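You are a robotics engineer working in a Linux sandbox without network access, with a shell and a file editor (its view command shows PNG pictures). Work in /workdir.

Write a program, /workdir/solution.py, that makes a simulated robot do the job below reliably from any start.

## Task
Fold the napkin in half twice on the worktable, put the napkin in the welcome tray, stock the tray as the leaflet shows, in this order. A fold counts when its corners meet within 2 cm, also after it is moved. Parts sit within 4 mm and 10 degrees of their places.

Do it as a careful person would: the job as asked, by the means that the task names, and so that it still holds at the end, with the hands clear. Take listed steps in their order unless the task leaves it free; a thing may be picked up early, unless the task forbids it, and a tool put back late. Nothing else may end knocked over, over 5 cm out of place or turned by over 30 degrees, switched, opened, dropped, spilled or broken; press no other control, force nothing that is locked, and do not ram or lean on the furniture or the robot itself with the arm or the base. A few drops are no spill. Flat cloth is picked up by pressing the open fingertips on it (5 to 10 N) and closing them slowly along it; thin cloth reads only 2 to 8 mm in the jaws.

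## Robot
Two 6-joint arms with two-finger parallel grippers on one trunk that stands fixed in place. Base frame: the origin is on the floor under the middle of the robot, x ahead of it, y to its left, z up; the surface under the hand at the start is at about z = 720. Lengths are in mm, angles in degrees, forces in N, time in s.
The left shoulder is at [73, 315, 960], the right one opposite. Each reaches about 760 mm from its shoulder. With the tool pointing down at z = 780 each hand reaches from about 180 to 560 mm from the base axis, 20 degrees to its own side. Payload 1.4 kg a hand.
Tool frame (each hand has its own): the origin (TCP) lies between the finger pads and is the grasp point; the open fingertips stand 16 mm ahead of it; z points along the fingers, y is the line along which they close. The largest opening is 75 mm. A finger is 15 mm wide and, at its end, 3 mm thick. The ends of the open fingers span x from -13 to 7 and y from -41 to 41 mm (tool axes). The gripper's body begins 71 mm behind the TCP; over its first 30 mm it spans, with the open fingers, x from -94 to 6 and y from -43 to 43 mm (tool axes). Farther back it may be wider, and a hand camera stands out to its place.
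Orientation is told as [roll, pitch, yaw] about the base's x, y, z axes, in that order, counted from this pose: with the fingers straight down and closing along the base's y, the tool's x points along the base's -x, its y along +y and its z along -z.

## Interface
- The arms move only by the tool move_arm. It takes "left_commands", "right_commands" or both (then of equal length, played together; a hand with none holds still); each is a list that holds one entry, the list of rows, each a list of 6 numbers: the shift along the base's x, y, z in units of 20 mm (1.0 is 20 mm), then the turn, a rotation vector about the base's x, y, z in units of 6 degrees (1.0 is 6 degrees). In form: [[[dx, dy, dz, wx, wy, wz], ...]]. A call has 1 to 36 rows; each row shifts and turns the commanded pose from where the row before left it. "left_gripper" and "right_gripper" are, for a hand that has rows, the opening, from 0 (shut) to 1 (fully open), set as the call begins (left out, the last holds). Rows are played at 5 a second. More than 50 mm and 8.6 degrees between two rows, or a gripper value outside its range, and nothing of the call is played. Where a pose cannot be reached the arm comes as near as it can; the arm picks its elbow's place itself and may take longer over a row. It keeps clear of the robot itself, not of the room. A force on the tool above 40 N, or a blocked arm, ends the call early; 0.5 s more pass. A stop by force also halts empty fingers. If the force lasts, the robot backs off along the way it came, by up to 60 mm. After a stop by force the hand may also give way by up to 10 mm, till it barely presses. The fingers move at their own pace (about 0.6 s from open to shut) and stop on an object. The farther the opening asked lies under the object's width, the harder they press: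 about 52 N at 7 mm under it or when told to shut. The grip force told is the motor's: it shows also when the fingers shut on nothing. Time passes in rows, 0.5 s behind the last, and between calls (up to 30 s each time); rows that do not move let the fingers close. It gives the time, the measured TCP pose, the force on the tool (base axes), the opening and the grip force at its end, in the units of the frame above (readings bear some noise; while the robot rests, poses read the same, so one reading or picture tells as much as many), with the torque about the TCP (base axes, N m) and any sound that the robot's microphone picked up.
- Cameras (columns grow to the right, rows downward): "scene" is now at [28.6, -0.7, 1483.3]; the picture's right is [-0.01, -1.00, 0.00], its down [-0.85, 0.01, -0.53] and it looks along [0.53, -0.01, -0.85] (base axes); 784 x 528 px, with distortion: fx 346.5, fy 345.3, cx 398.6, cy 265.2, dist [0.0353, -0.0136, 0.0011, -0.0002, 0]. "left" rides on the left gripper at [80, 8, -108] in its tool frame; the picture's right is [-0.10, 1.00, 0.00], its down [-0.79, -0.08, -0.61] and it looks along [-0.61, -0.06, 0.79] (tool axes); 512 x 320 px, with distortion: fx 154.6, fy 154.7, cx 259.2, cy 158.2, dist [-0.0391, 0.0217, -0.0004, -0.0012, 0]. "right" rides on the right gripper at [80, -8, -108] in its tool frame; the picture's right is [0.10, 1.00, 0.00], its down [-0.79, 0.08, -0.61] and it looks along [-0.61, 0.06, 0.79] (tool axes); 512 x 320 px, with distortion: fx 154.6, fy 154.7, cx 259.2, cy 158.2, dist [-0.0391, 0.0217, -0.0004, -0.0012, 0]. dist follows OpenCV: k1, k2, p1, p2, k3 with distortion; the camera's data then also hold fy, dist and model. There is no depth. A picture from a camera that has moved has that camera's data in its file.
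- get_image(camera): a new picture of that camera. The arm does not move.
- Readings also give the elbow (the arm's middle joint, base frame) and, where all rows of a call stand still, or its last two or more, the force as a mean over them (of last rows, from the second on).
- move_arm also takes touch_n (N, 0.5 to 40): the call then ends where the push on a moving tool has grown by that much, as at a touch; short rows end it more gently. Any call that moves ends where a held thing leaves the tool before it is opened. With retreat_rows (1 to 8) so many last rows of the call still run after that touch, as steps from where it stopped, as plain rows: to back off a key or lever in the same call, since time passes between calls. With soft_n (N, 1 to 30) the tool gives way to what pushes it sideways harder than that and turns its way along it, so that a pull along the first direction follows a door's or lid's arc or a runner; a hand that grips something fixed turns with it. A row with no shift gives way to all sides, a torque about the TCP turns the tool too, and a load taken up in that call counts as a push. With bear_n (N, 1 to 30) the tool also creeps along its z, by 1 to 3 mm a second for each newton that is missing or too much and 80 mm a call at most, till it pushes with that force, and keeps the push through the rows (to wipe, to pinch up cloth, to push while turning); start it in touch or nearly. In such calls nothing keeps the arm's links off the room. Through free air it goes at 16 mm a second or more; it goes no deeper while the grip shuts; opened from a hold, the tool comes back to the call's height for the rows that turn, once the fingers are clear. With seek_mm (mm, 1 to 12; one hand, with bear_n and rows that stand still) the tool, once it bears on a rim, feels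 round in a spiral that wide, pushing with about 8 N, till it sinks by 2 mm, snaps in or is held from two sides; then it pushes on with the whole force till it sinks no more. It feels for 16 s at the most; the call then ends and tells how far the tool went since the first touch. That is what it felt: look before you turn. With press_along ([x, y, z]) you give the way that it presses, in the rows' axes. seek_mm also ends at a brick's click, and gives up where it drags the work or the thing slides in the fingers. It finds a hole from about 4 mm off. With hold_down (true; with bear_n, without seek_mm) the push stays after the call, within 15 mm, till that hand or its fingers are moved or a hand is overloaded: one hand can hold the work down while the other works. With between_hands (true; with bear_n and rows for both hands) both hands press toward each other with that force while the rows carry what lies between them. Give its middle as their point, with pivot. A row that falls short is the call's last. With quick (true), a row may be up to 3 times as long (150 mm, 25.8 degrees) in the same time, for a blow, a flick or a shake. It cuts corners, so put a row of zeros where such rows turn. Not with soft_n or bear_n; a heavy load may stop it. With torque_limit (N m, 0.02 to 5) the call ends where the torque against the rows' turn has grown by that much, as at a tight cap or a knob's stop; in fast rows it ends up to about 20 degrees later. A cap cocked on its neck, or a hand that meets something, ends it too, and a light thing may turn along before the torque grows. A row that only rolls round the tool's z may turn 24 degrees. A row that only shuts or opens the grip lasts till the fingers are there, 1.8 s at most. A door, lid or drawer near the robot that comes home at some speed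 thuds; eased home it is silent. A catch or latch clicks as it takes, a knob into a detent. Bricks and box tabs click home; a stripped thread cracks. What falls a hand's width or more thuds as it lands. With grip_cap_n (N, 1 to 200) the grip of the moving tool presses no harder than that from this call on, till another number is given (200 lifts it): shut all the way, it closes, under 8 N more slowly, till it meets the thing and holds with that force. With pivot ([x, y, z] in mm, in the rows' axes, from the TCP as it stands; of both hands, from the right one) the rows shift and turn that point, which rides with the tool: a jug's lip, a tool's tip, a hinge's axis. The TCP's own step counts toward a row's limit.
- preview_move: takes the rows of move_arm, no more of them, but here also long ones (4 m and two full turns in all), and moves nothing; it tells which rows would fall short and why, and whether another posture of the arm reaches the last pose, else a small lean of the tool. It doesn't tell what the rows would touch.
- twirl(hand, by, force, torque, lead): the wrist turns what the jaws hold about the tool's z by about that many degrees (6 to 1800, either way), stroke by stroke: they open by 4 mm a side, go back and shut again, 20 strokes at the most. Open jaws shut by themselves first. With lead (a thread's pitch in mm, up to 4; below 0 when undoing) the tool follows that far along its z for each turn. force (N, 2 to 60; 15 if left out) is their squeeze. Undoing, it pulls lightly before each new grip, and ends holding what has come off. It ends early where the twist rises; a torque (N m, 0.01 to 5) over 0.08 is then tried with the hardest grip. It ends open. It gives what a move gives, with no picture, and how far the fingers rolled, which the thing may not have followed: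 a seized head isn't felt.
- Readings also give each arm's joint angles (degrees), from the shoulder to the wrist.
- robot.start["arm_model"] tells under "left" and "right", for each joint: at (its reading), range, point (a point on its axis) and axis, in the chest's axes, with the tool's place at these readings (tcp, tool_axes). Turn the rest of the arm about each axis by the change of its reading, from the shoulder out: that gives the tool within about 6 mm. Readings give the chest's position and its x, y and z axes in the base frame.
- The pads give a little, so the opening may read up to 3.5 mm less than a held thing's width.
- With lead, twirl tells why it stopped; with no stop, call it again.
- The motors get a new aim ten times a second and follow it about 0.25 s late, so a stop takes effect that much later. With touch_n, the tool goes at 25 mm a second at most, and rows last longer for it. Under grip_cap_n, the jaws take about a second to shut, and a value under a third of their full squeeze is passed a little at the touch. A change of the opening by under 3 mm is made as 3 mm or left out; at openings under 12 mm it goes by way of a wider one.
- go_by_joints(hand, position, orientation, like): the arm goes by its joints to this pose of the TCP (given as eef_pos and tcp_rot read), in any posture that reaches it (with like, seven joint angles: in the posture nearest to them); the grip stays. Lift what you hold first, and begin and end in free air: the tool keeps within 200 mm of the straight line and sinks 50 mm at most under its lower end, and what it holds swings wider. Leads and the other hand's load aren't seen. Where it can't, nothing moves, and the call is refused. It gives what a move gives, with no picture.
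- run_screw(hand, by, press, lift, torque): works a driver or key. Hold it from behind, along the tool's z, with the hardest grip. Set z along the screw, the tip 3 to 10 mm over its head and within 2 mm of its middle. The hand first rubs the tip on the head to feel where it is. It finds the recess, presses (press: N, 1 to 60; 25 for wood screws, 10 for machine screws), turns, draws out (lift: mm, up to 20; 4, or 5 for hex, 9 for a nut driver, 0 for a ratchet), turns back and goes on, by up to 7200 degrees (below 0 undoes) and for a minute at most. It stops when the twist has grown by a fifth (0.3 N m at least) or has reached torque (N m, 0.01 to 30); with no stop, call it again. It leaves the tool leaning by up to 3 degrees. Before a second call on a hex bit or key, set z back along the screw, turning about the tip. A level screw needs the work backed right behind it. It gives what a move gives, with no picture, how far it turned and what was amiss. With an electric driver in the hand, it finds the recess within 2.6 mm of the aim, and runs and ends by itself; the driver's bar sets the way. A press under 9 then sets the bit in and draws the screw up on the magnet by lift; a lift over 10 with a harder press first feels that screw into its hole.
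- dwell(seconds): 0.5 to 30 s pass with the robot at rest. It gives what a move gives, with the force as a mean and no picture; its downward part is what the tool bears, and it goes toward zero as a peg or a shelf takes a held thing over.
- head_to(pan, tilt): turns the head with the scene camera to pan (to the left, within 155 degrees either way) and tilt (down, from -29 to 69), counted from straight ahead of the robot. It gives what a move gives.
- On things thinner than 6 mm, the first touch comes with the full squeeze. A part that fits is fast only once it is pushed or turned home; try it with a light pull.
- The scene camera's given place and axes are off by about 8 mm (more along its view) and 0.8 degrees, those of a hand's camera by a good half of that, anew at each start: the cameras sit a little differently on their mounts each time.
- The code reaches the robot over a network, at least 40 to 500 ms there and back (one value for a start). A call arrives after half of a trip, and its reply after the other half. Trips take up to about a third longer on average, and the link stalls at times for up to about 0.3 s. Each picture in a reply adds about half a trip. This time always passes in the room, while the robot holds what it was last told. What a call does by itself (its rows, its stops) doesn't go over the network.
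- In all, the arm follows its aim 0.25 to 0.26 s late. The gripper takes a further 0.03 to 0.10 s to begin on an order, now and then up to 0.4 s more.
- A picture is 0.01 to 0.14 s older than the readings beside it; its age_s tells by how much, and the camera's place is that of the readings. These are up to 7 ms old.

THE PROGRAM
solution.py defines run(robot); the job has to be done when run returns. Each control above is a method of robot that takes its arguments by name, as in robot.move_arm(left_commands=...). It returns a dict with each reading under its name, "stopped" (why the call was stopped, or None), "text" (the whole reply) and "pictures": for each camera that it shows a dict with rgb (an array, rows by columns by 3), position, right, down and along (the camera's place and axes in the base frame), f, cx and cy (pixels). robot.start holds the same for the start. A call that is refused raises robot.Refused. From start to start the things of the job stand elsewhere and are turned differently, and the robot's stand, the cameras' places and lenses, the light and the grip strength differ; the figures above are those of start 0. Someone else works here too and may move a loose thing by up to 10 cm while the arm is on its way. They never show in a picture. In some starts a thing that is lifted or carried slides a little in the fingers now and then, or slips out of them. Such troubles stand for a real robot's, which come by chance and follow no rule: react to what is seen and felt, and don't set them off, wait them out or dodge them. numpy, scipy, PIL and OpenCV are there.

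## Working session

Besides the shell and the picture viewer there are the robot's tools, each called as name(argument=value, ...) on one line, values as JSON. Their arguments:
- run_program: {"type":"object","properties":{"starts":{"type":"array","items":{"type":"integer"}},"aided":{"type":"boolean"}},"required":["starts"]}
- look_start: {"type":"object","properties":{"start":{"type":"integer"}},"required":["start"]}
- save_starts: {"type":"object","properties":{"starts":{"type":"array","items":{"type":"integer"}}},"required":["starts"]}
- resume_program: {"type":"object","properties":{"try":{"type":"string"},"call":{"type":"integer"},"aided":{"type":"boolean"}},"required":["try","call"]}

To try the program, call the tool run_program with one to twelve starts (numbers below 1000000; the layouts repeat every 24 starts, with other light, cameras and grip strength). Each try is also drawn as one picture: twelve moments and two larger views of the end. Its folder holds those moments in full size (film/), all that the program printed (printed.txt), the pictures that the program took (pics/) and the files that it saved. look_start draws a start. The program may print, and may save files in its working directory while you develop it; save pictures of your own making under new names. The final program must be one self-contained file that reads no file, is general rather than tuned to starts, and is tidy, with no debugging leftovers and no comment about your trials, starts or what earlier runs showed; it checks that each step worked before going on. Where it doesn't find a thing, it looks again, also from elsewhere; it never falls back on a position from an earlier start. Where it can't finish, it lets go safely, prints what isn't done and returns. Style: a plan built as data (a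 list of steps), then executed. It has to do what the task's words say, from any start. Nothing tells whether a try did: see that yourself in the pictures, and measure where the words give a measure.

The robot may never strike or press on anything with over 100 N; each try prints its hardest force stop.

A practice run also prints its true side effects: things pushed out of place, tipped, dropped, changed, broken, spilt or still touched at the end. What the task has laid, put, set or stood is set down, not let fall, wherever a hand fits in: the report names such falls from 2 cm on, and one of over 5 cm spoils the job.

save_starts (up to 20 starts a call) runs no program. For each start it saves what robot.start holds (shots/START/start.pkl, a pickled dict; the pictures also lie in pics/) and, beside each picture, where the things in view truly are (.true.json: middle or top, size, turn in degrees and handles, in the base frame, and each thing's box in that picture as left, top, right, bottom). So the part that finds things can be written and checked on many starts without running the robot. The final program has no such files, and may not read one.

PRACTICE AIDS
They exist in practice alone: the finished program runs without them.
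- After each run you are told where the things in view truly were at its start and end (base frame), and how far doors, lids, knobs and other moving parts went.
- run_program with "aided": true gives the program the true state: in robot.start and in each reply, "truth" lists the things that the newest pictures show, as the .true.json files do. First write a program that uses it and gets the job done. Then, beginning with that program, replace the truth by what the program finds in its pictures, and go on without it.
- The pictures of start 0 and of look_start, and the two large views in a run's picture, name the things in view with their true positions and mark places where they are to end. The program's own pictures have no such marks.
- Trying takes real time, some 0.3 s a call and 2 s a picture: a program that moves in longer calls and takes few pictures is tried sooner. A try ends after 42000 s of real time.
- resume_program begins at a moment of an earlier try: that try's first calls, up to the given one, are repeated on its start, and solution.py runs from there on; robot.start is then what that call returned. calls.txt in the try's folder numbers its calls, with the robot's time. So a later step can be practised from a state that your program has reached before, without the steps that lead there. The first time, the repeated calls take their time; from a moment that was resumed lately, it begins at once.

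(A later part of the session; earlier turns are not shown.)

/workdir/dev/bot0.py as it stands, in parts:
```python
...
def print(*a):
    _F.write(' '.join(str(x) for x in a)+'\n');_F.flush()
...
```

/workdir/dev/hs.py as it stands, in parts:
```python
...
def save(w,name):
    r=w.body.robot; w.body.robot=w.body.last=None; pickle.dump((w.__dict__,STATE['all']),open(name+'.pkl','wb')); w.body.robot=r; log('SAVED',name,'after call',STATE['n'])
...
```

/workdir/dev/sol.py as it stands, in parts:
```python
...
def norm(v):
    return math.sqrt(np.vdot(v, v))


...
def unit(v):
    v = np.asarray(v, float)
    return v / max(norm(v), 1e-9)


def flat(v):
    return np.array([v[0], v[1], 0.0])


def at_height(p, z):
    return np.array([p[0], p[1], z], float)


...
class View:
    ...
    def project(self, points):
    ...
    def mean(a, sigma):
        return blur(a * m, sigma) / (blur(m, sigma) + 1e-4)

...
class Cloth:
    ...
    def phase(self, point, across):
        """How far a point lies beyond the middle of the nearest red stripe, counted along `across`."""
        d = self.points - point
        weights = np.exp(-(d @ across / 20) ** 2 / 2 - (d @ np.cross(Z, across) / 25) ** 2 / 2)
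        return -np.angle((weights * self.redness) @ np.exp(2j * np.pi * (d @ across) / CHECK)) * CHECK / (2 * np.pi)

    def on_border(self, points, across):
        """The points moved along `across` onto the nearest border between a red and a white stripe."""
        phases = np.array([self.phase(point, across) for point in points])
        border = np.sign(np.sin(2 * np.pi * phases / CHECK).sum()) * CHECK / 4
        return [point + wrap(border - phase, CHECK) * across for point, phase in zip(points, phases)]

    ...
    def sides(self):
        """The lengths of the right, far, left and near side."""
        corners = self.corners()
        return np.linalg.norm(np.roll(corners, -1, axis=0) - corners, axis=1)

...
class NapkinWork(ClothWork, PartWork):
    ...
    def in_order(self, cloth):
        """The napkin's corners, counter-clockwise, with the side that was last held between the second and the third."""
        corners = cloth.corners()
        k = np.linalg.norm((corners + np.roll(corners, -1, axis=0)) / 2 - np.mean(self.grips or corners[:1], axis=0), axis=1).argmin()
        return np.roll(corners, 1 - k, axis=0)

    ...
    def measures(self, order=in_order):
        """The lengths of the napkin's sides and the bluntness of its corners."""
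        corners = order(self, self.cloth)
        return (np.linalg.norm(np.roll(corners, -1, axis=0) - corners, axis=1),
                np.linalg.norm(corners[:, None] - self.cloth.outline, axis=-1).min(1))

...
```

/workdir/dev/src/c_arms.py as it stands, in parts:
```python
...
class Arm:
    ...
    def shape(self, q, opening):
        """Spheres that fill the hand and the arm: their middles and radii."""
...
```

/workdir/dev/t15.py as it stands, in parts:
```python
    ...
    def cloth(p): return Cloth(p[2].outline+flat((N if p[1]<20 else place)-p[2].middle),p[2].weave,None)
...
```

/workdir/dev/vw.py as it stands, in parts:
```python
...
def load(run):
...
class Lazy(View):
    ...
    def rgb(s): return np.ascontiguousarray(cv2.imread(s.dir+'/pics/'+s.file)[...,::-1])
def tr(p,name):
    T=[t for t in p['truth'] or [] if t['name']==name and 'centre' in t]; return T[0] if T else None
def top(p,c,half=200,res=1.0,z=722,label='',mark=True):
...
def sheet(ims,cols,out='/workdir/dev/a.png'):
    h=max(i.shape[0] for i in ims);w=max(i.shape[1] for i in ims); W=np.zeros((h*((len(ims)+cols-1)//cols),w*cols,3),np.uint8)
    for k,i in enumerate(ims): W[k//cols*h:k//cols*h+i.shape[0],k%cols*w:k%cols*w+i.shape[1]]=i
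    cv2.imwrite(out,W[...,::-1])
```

```bash
cd /workdir/dev; sed -i 's/if .RES packet. not in s: continue/if "] RES packet" not in s: continue/' t198.py; python t198.py 127 128; cat > t199.py <<'E'
from vw import *
ims=[]
for r in sys.argv[1:]:
    P=load(r+'*')
    for p in P:
        if p['tag'] in('peek','oblique'):
            v=p['view']; c=at_height(p['corner'],724 if len([q for q in P if q['tag']=='peek' and q['n']<p['n']])==0 or p['tag']=='oblique' else 730)
            if p['tag']=='peek': im=top(p,c,55,.4,z=c[2],label=r[-4:],mark=False)
            else:
                u,w=v.project(c).round().astype(int); im=cv2.resize(cv2.getRectSubPix(v.rgb,(130,130),(float(u),float(w+20))),(275,275),interpolation=cv2.INTER_CUBIC)[::-1,::-1]
            ims.append(im)
    while len(ims)%3: ims.append(0*ims[0])
sheet(ims,6)
E
python t199.py 128_start{1128,1129,1132,1133,1135,1136,1137,1147}
```

```text
1104 45 n [ -6.  25.  -8. -11.] s [  6. -20.   7.   6.] out   4 in  34 shear  -6 dv   4 missL [0.7, 0.2] R -0.4 f1 2.0 -2.7
1105 23 n [  6.   4.   6. -15.] s [-4.  2.  1.  1.] out  21 in  -3 shear   8 dv  -1 missL [0.9, 0.2] R 0.2 f1 2.9 2.3
1109 20 n [  4.   5.   3. -11.] s [-2. -4. -3.  8.] out  15 in   2 shear   7 dv -14 missL [0.3, -0.1] R -1.4 f1 -0.9 -0.8
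1114 25 n [-4. -1. 11. -6.] s [  5.   4. -10.   1.] out   3 in -13 shear   2 dv  -4 missL [1.6, -0.2] R 2.5 f1 2.5 0.8
1117 21 n [  1.   4.   7. -12.] s [ 1. -2. -4.  5.] out  13 in  -4 shear   9 dv  -5 missL [-1.5, -0.1] R -2.3 f1 0.4 -2.8
1122 41 n [  1.  18.  -8. -12.] s [ -4. -18.  13.   9.] out  13 in  26 shear   6 dv  10 missL [2.4, 0.3] R 1.8 f1 -2.3 -2.9
1128 37 n [  4.  10.   0. -13.] s [ -6. -16.   8.  13.] out  18 in  10 shear   2 dv   1 missL [-2.8, -0.3] R -1.4 f1 0.5 -0.1
1129 26 n [  4.   7.   4. -16.] s [-3. -3. -1.  7.] out  20 in   3 shear   4 dv  -6 missL [-1.4, -0.3] R -2.8 f1 0.9 0.4
1132 20 n [  4.   6.   4. -13.] s [ 4. -3. -4.  4.] out  17 in   2 shear   9 dv  -4 missL [0.0, 0.1] R -2.4 f1 5.7 -0.5
1133 28 n [ 2.  3.  1. -6.] s [-12.  -6.   8.  10.] out   8 in   2 shear  -2 dv  -2 missL [0.4, 0.7] R -0.9 f1 -0.3 -1.9
1135 17 n [  4.   4.   3. -11.] s [ 0.  1. -4.  4.] out  15 in   1 shear   5 dv  -2 missL [1.8, 0.1] R -0.7 f1 0.6 -2.0
1136 25 n [ 2. 12. -6. -8.] s [  5. -11.   2.   4.] out  11 in  18 shear  -5 dv  -2 missL [-1.3, -0.4] R 0.5 f1 0.9 -1.5
1137 62 n [  0.   2.  22. -24.] s [  7.   1. -25.  17.] out  24 in -20 shear  22 dv -11 missL [1.9, -0.4] R 0.8 f1 -1.0 0.7
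1147 35 n [  1.  18.  -7. -12.] s [  0. -10.   4.   6.] out  13 in  25 shear -10 dv  -1 missL [1.8, -0.0] R -0.5 f1 1.5 -1.5
[11.44  0.49  0.02  1.29] [1.56 0.16 1.07 1.07] 4.66155365558418
[10.4  -1.43  1.26  0.9 ] [3.9  0.41 2.67 2.68] 11.643843599934648
```

View /workdir/dev/a.png

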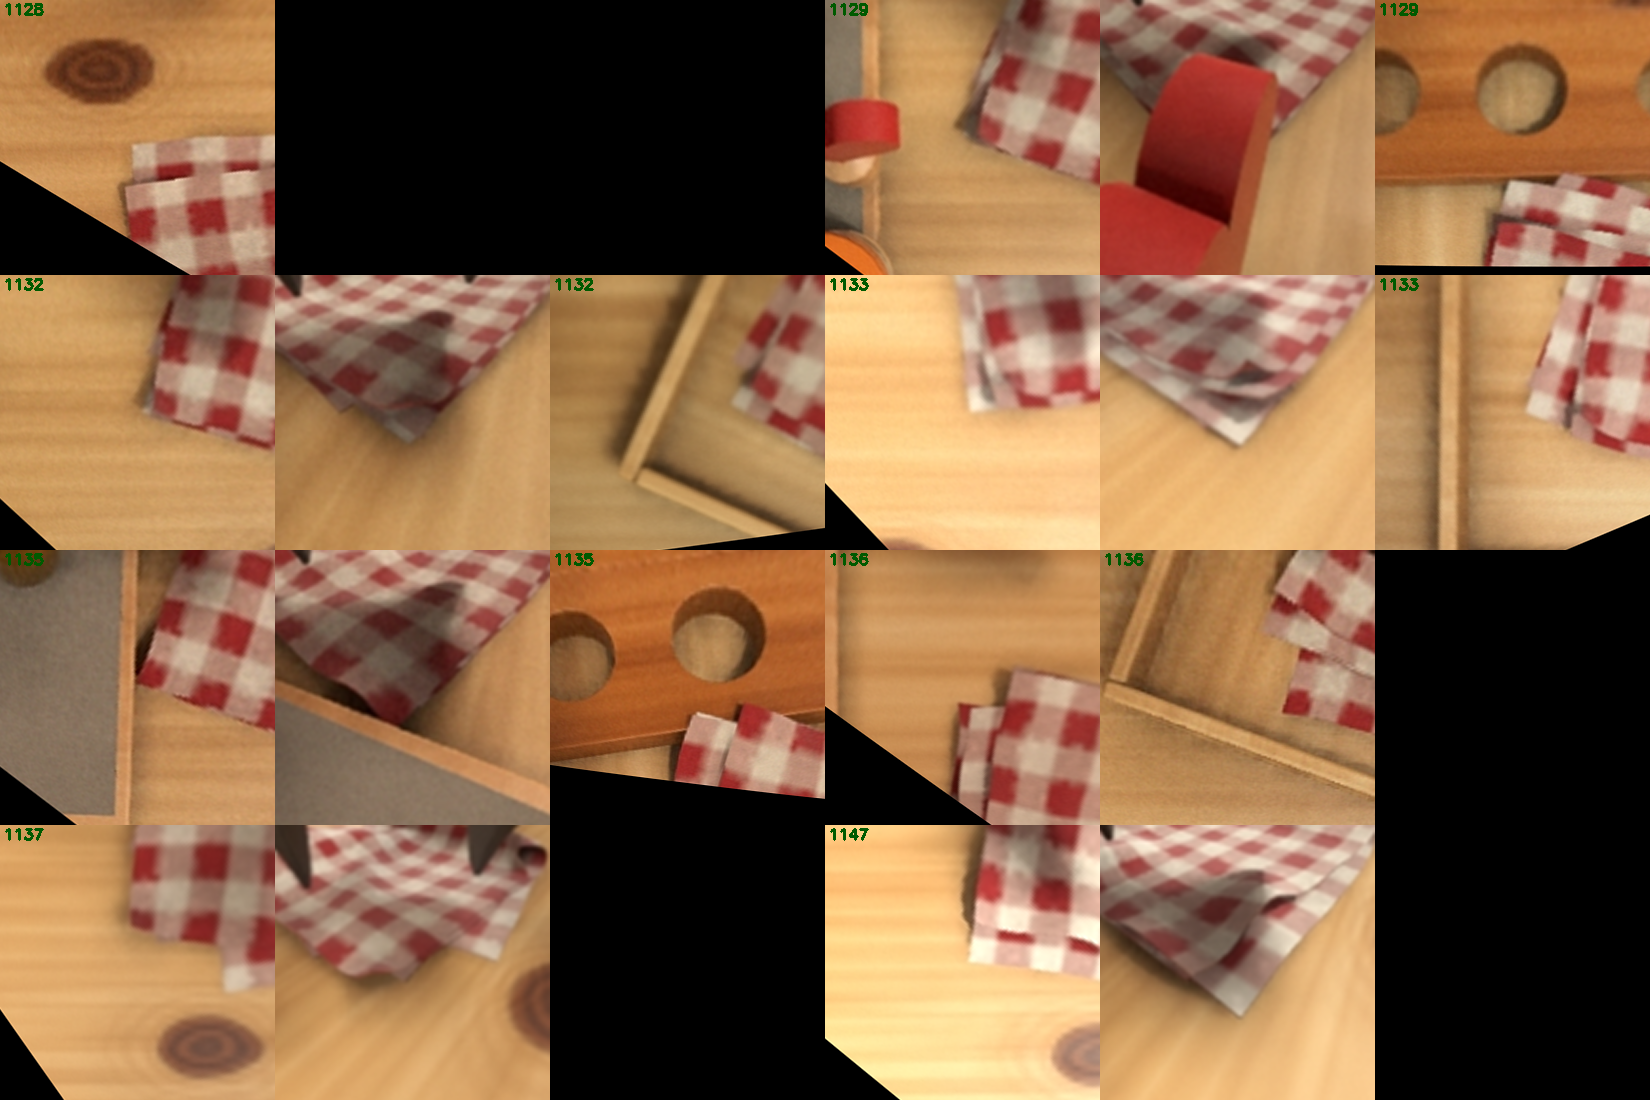

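```bash
cd /workdir/dev; cat > t200.py <<'E'
from vw import *
ims=[]
for r in sys.argv[1:]:
    P=load(r+'*')
    for p in P:
        if p['tag']=='hstage' and p['stage'] in('hA','A','B','off'):
            im=p['view'].rgb[::-1,::-1]; im=im[135:255,200:320] if p['stage']=='hA' else im[130:220,235:355] if p['stage']!='off' else im[165:275,200:340]
            im=(255*(cv2.resize(im,None,fx=400/im.shape[1],fy=400/im.shape[1],interpolation=cv2.INTER_CUBIC)/255.)**.55).astype('u1')[:330]; cv2.putText(im,r[-4:]+p['stage'],(3,14),0,.5,(0,255,0),1); ims.append(im)
sheet(ims,4)
E
python t200.py 128_start{1129,1132,1135}; grep -hE "NAP|RES|VARIANT" ../runs/{118,126}_*/log.txt | cut -c1-170 | tail -22; grep -h "SAVED fold_again" ../runs/128_*/log.txt; cat k3.py; cat rl.sh
```

```text
[0 0s 0r] VARIANT 960,dict(flip=-26,inset=18,press=21,tall=36)
[20 404s 62r] RES pressed [ 2  2 -4 -4] [0 1 3 3] 71.8 44.1 hand [0. 0. 0.] roll 1.3
[22 412s 108r] RES part [ 24  24 -29 -31] [ 5  6  9 10] 25.8 3.8 hand [-1. -0.  0.]
[26 417s 139r] RES tall [ 28  27 -24 -25] [ 9  9 -6 -6] 25.5 2.3 hand [ 8. -3.  8.]
[29 420s 154r] RES shut [ 36  34 -28 -29] [13 12 -4 -4] 2.7 2.3 hand [ 9. -3.  9.] roll -0.1
[32 421s 164r] RES lifted [ 40  39 -39 -40] [-4 -5 -5 -5] 2.7 2.3 hand [ 6. -2. 26.] roll -0.3
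[37 429s 206r] RES hang [-111 -118 -122 -113] 2.7
[41 439s 290r] RES end 10 [-2 -2 -2  6] [ 0 -3  0  2] [5 3 3 2]
[0 0s 0r] VARIANT 960,dict()
[18 411s 101r] RES ridge 248 [[-1, -2, -3], [2, 2, -1], [244, -16, -2]] 2.3 26.6 [27, 1]
[20 412s 110r] RES ridge 249 [[-1, 0, -2], [2, 2, -1], [245, -14, -1]] 2.3 26.2 [27, 6]
[22 415s 124r] RES ridge 245 [[-1, -1, -2], [1, 2, -1], [242, -15, -1]] 2.3 26.2 [66, 7]
[24 418s 140r] RES shut 233 [[-1, -1, -2], [1, 2, -1], [230, -16, -1]] 2.3 3.4 [68, 7]
[26 420s 149r] RES lifted 217 [[0, -2, -3], [1, 2, -1], [215, -12, -2]] 2.3 3.4 [96, 32]
[30 426s 185r] RES hang 16 [[0, -7, -5], [-11, 0, -3], [12, -9, -5]] 2.3 3.4 [203, 159]
[36 445s 257r] RES end 10 [[-2, -2, 0, 4], [1, -4, 0, 2], [1, 0, 0, -1]]
[175 388s 1135r] SAVED fold_again_175 after call 175
[136 316s 907r] SAVED fold_again_136 after call 136
[148 347s 1026r] SAVED fold_again_148 after call 148
[123 324s 949r] SAVED fold_again_123 after call 123
[156 358s 871r] SAVED fold_again_156 after call 156
[153 348s 1022r] SAVED fold_again_153 after call 153
[156 356s 882r] SAVED fold_again_156 after call 156
[172 422s 1111r] SAVED fold_again_172 after call 172
from hl import *
def trial(w,o):
    keep(w.overview(),'scene'); other=nap_hooks(w)
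    def hook(tag,*a):
        other(tag,*a)
        if tag in('ridge','shut','lifted','hang'):
            A,B=sorted(STATE['P'],key=lambda a:STATE['P'][a].ridge); across=heading(STATE['P'][A].yaw); along=np.cross(across,Z)*np.sign(across[1])
            keep(w.glance(B),'hstage',stage='hang'); C=OC()[o]
            log('RES',tag,max(gaps()),[[int(v@along),int(v@across),int(v[2])] for v in (C[1]-C[0],C[2]-C[3],C[3]-C[0])],A.opening,B.opening,[round(nib_of(x.pose)[2]-720) for x in(A,B)])
    part_hooks(w,hook); w.fold_again(); w.see_cloth(); C=OC()
    log('RES end',max(gaps()),(C[o]-C.mean(0)).T.astype(int).tolist())
STATES={960:('095_start960/fold2_171',[0,3,2,1])}
@guarded
def run(robot):
    st,k=variant(); n,o=STATES[st]
    trial(restored(Job,robot,f'/workdir/runs/{n}.pkl'),o,**k)
#!/bin/bash
for d in $(ls -d /workdir/runs/*_start* | sort | tail -$1); do echo "== $(basename $d)"; grep -E "VARIANT|RES|MISS press|Trace|Error|stopped" $d/log.txt | sed -E 's/^\[[0-9]+ [0-9]+s ([0-9]+)r\]/\1/; s/ +/ /g; s/amp [0-9.]+ //' | cut -c1-150; done
```

View /workdir/dev/a.png

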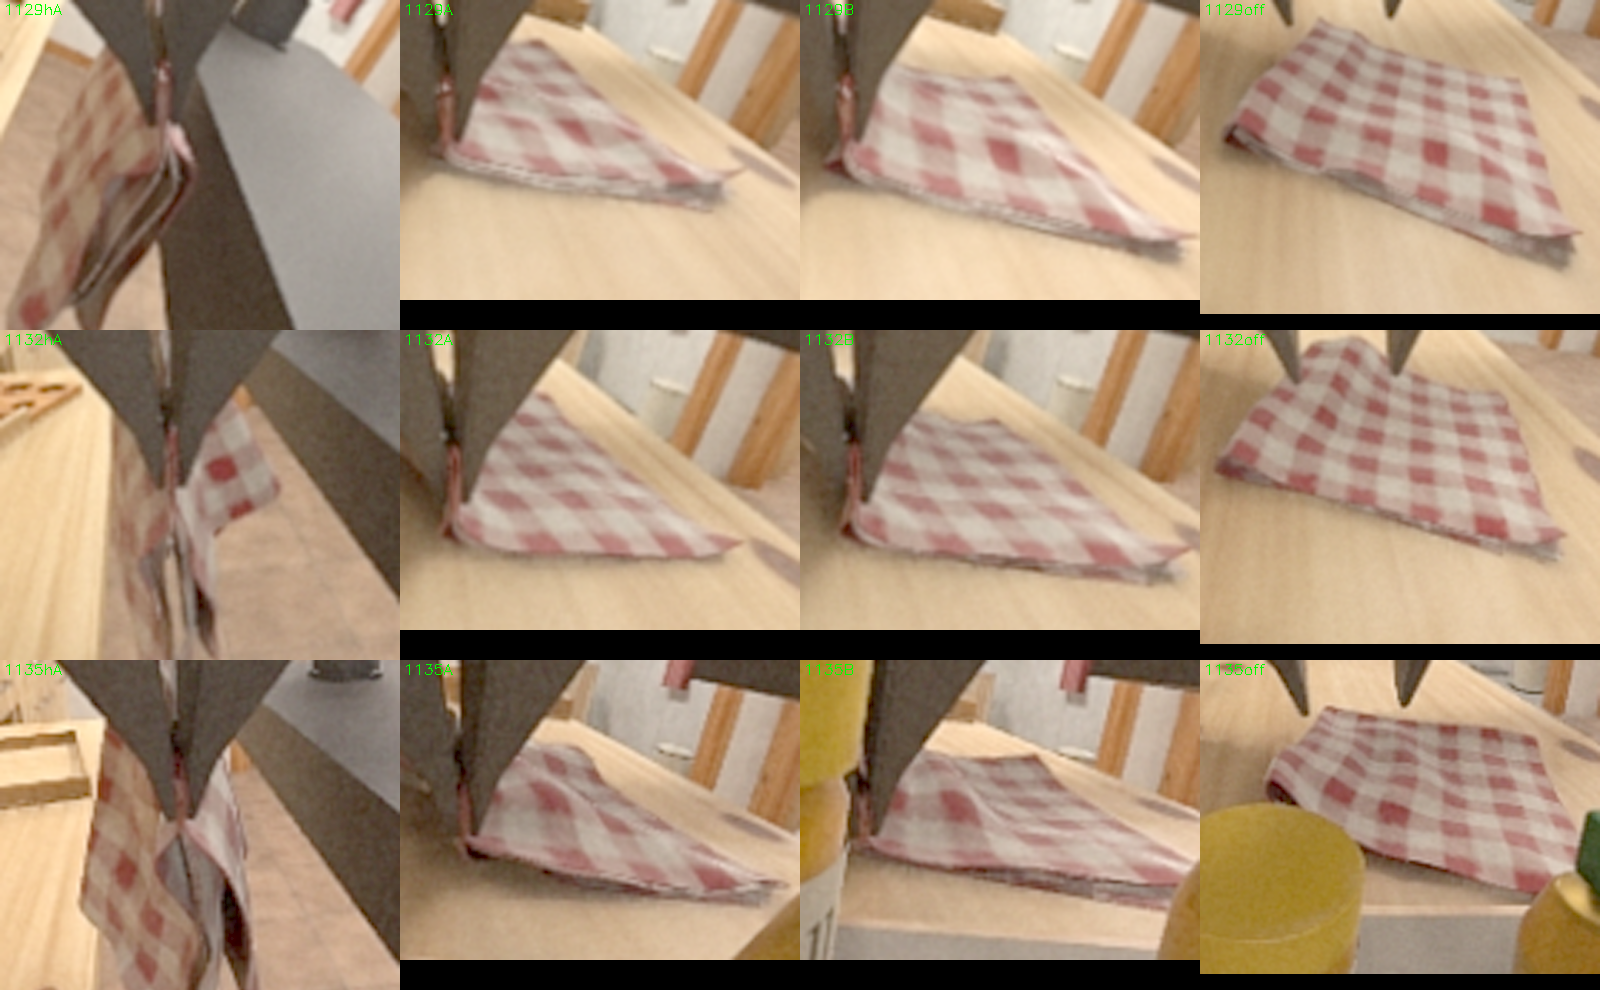

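```bash
cd /workdir/dev
cat > t201.py <<'E'
from vw import *
R=[]
class W(NapkinWork):
    def __init__(s,p): s.cloth,s.grips=p['cloth'],p['grips']
for d in sorted(sum([glob.glob(f'../runs/{r}_*') for r in sys.argv[1:]],[])):
    try: P=load(d.split('/')[-1])
    except Exception as e: continue
    o=None
    for p in P:
        w=p.get('what'); t=tr(p,'napkin')
        if not t or p['tag']!='scene': continue
        C=np.array(t['own_corners'],float)
        if w=='spread': m=C.mean(0); o=[int(((C-m)@[x,y,0]).argmax()) for x,y in((-1,-1),(1,-1),(1,1),(-1,1))]
        if w in('swivel','fold_once') and o:
            C=C[o]; u=unit(flat(C[2]+C[3]-C[0]-C[1])); v=np.cross(Z,u)
            if max(norm(C[1]-C[0]),norm(C[2]-C[3]))>26: continue
            k=W(p); a,b,c,e=k.in_order(k.cloth); cl,fr=k.cloth.on_border([(b+c)/2,(a+e)/2],unit(c-b+e-a)); sides,bl=k.measures()
            R.append((w=='swivel',(C[1]-C[0]+C[2]-C[3])@u,((a+e)/2-fr)@u,((b+c)/2-cl)@u,sides[3],sides[3]-sides[1],max(norm(C[1]-C[0]),norm(C[2]-C[3])),np.sign(k.cloth.phase(fr,u)),(C[2]-C[3]-C[1]+C[0])@v,sides[0]-sides[2]))
R=np.array(R,float); np.save('strips.npy',R)
for k in (0,1):
    S=R[R[:,0]==k]; print(len(S),'shear',S[:,1].mean().round(1),S[:,1].std().round(1),'corr',np.corrcoef(S[:,[1,2,3,7,8]].T)[0].round(2),'len',np.corrcoef([abs(S[:,1]),S[:,4],S[:,5]])[0].round(2))
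    for cols in([2],[2,3],[2,7],[2,3,7]):
        A=np.c_[np.ones(len(S)),S[:,cols]]; c=np.linalg.lstsq(A,S[:,1],rcond=None)[0]; print(cols,c.round(2),(S[:,1]-A@c).std().round(1))
E
python t201.py 095 114 119 127 128
```

```text
65 shear 0.0 9.0 corr [ 1.   0.8  0.4  0.2 -0.5] len [1.  0.7 0.6]
[2] [-1.7  2.5] 5.5
[2, 3] [-1.7  2.3  1.1] 5.4
[2, 7] [-0.4  3.1 -3.7] 4.8
[2, 3, 7] [ 0.   3.   2.3 -5. ] 4.3
64 shear 0.4 9.6 corr [ 1.   0.8  0.3  0.2 -0.6] len [1.  0.6 0.6]
[2] [-0.5  2. ] 5.5
[2, 3] [-0.8  1.9  0.6] 5.4
[2, 7] [ 0.3  2.1 -1.9] 5.3
[2, 3, 7] [ 0.2  2.1  1.1 -2.9] 4.9
```

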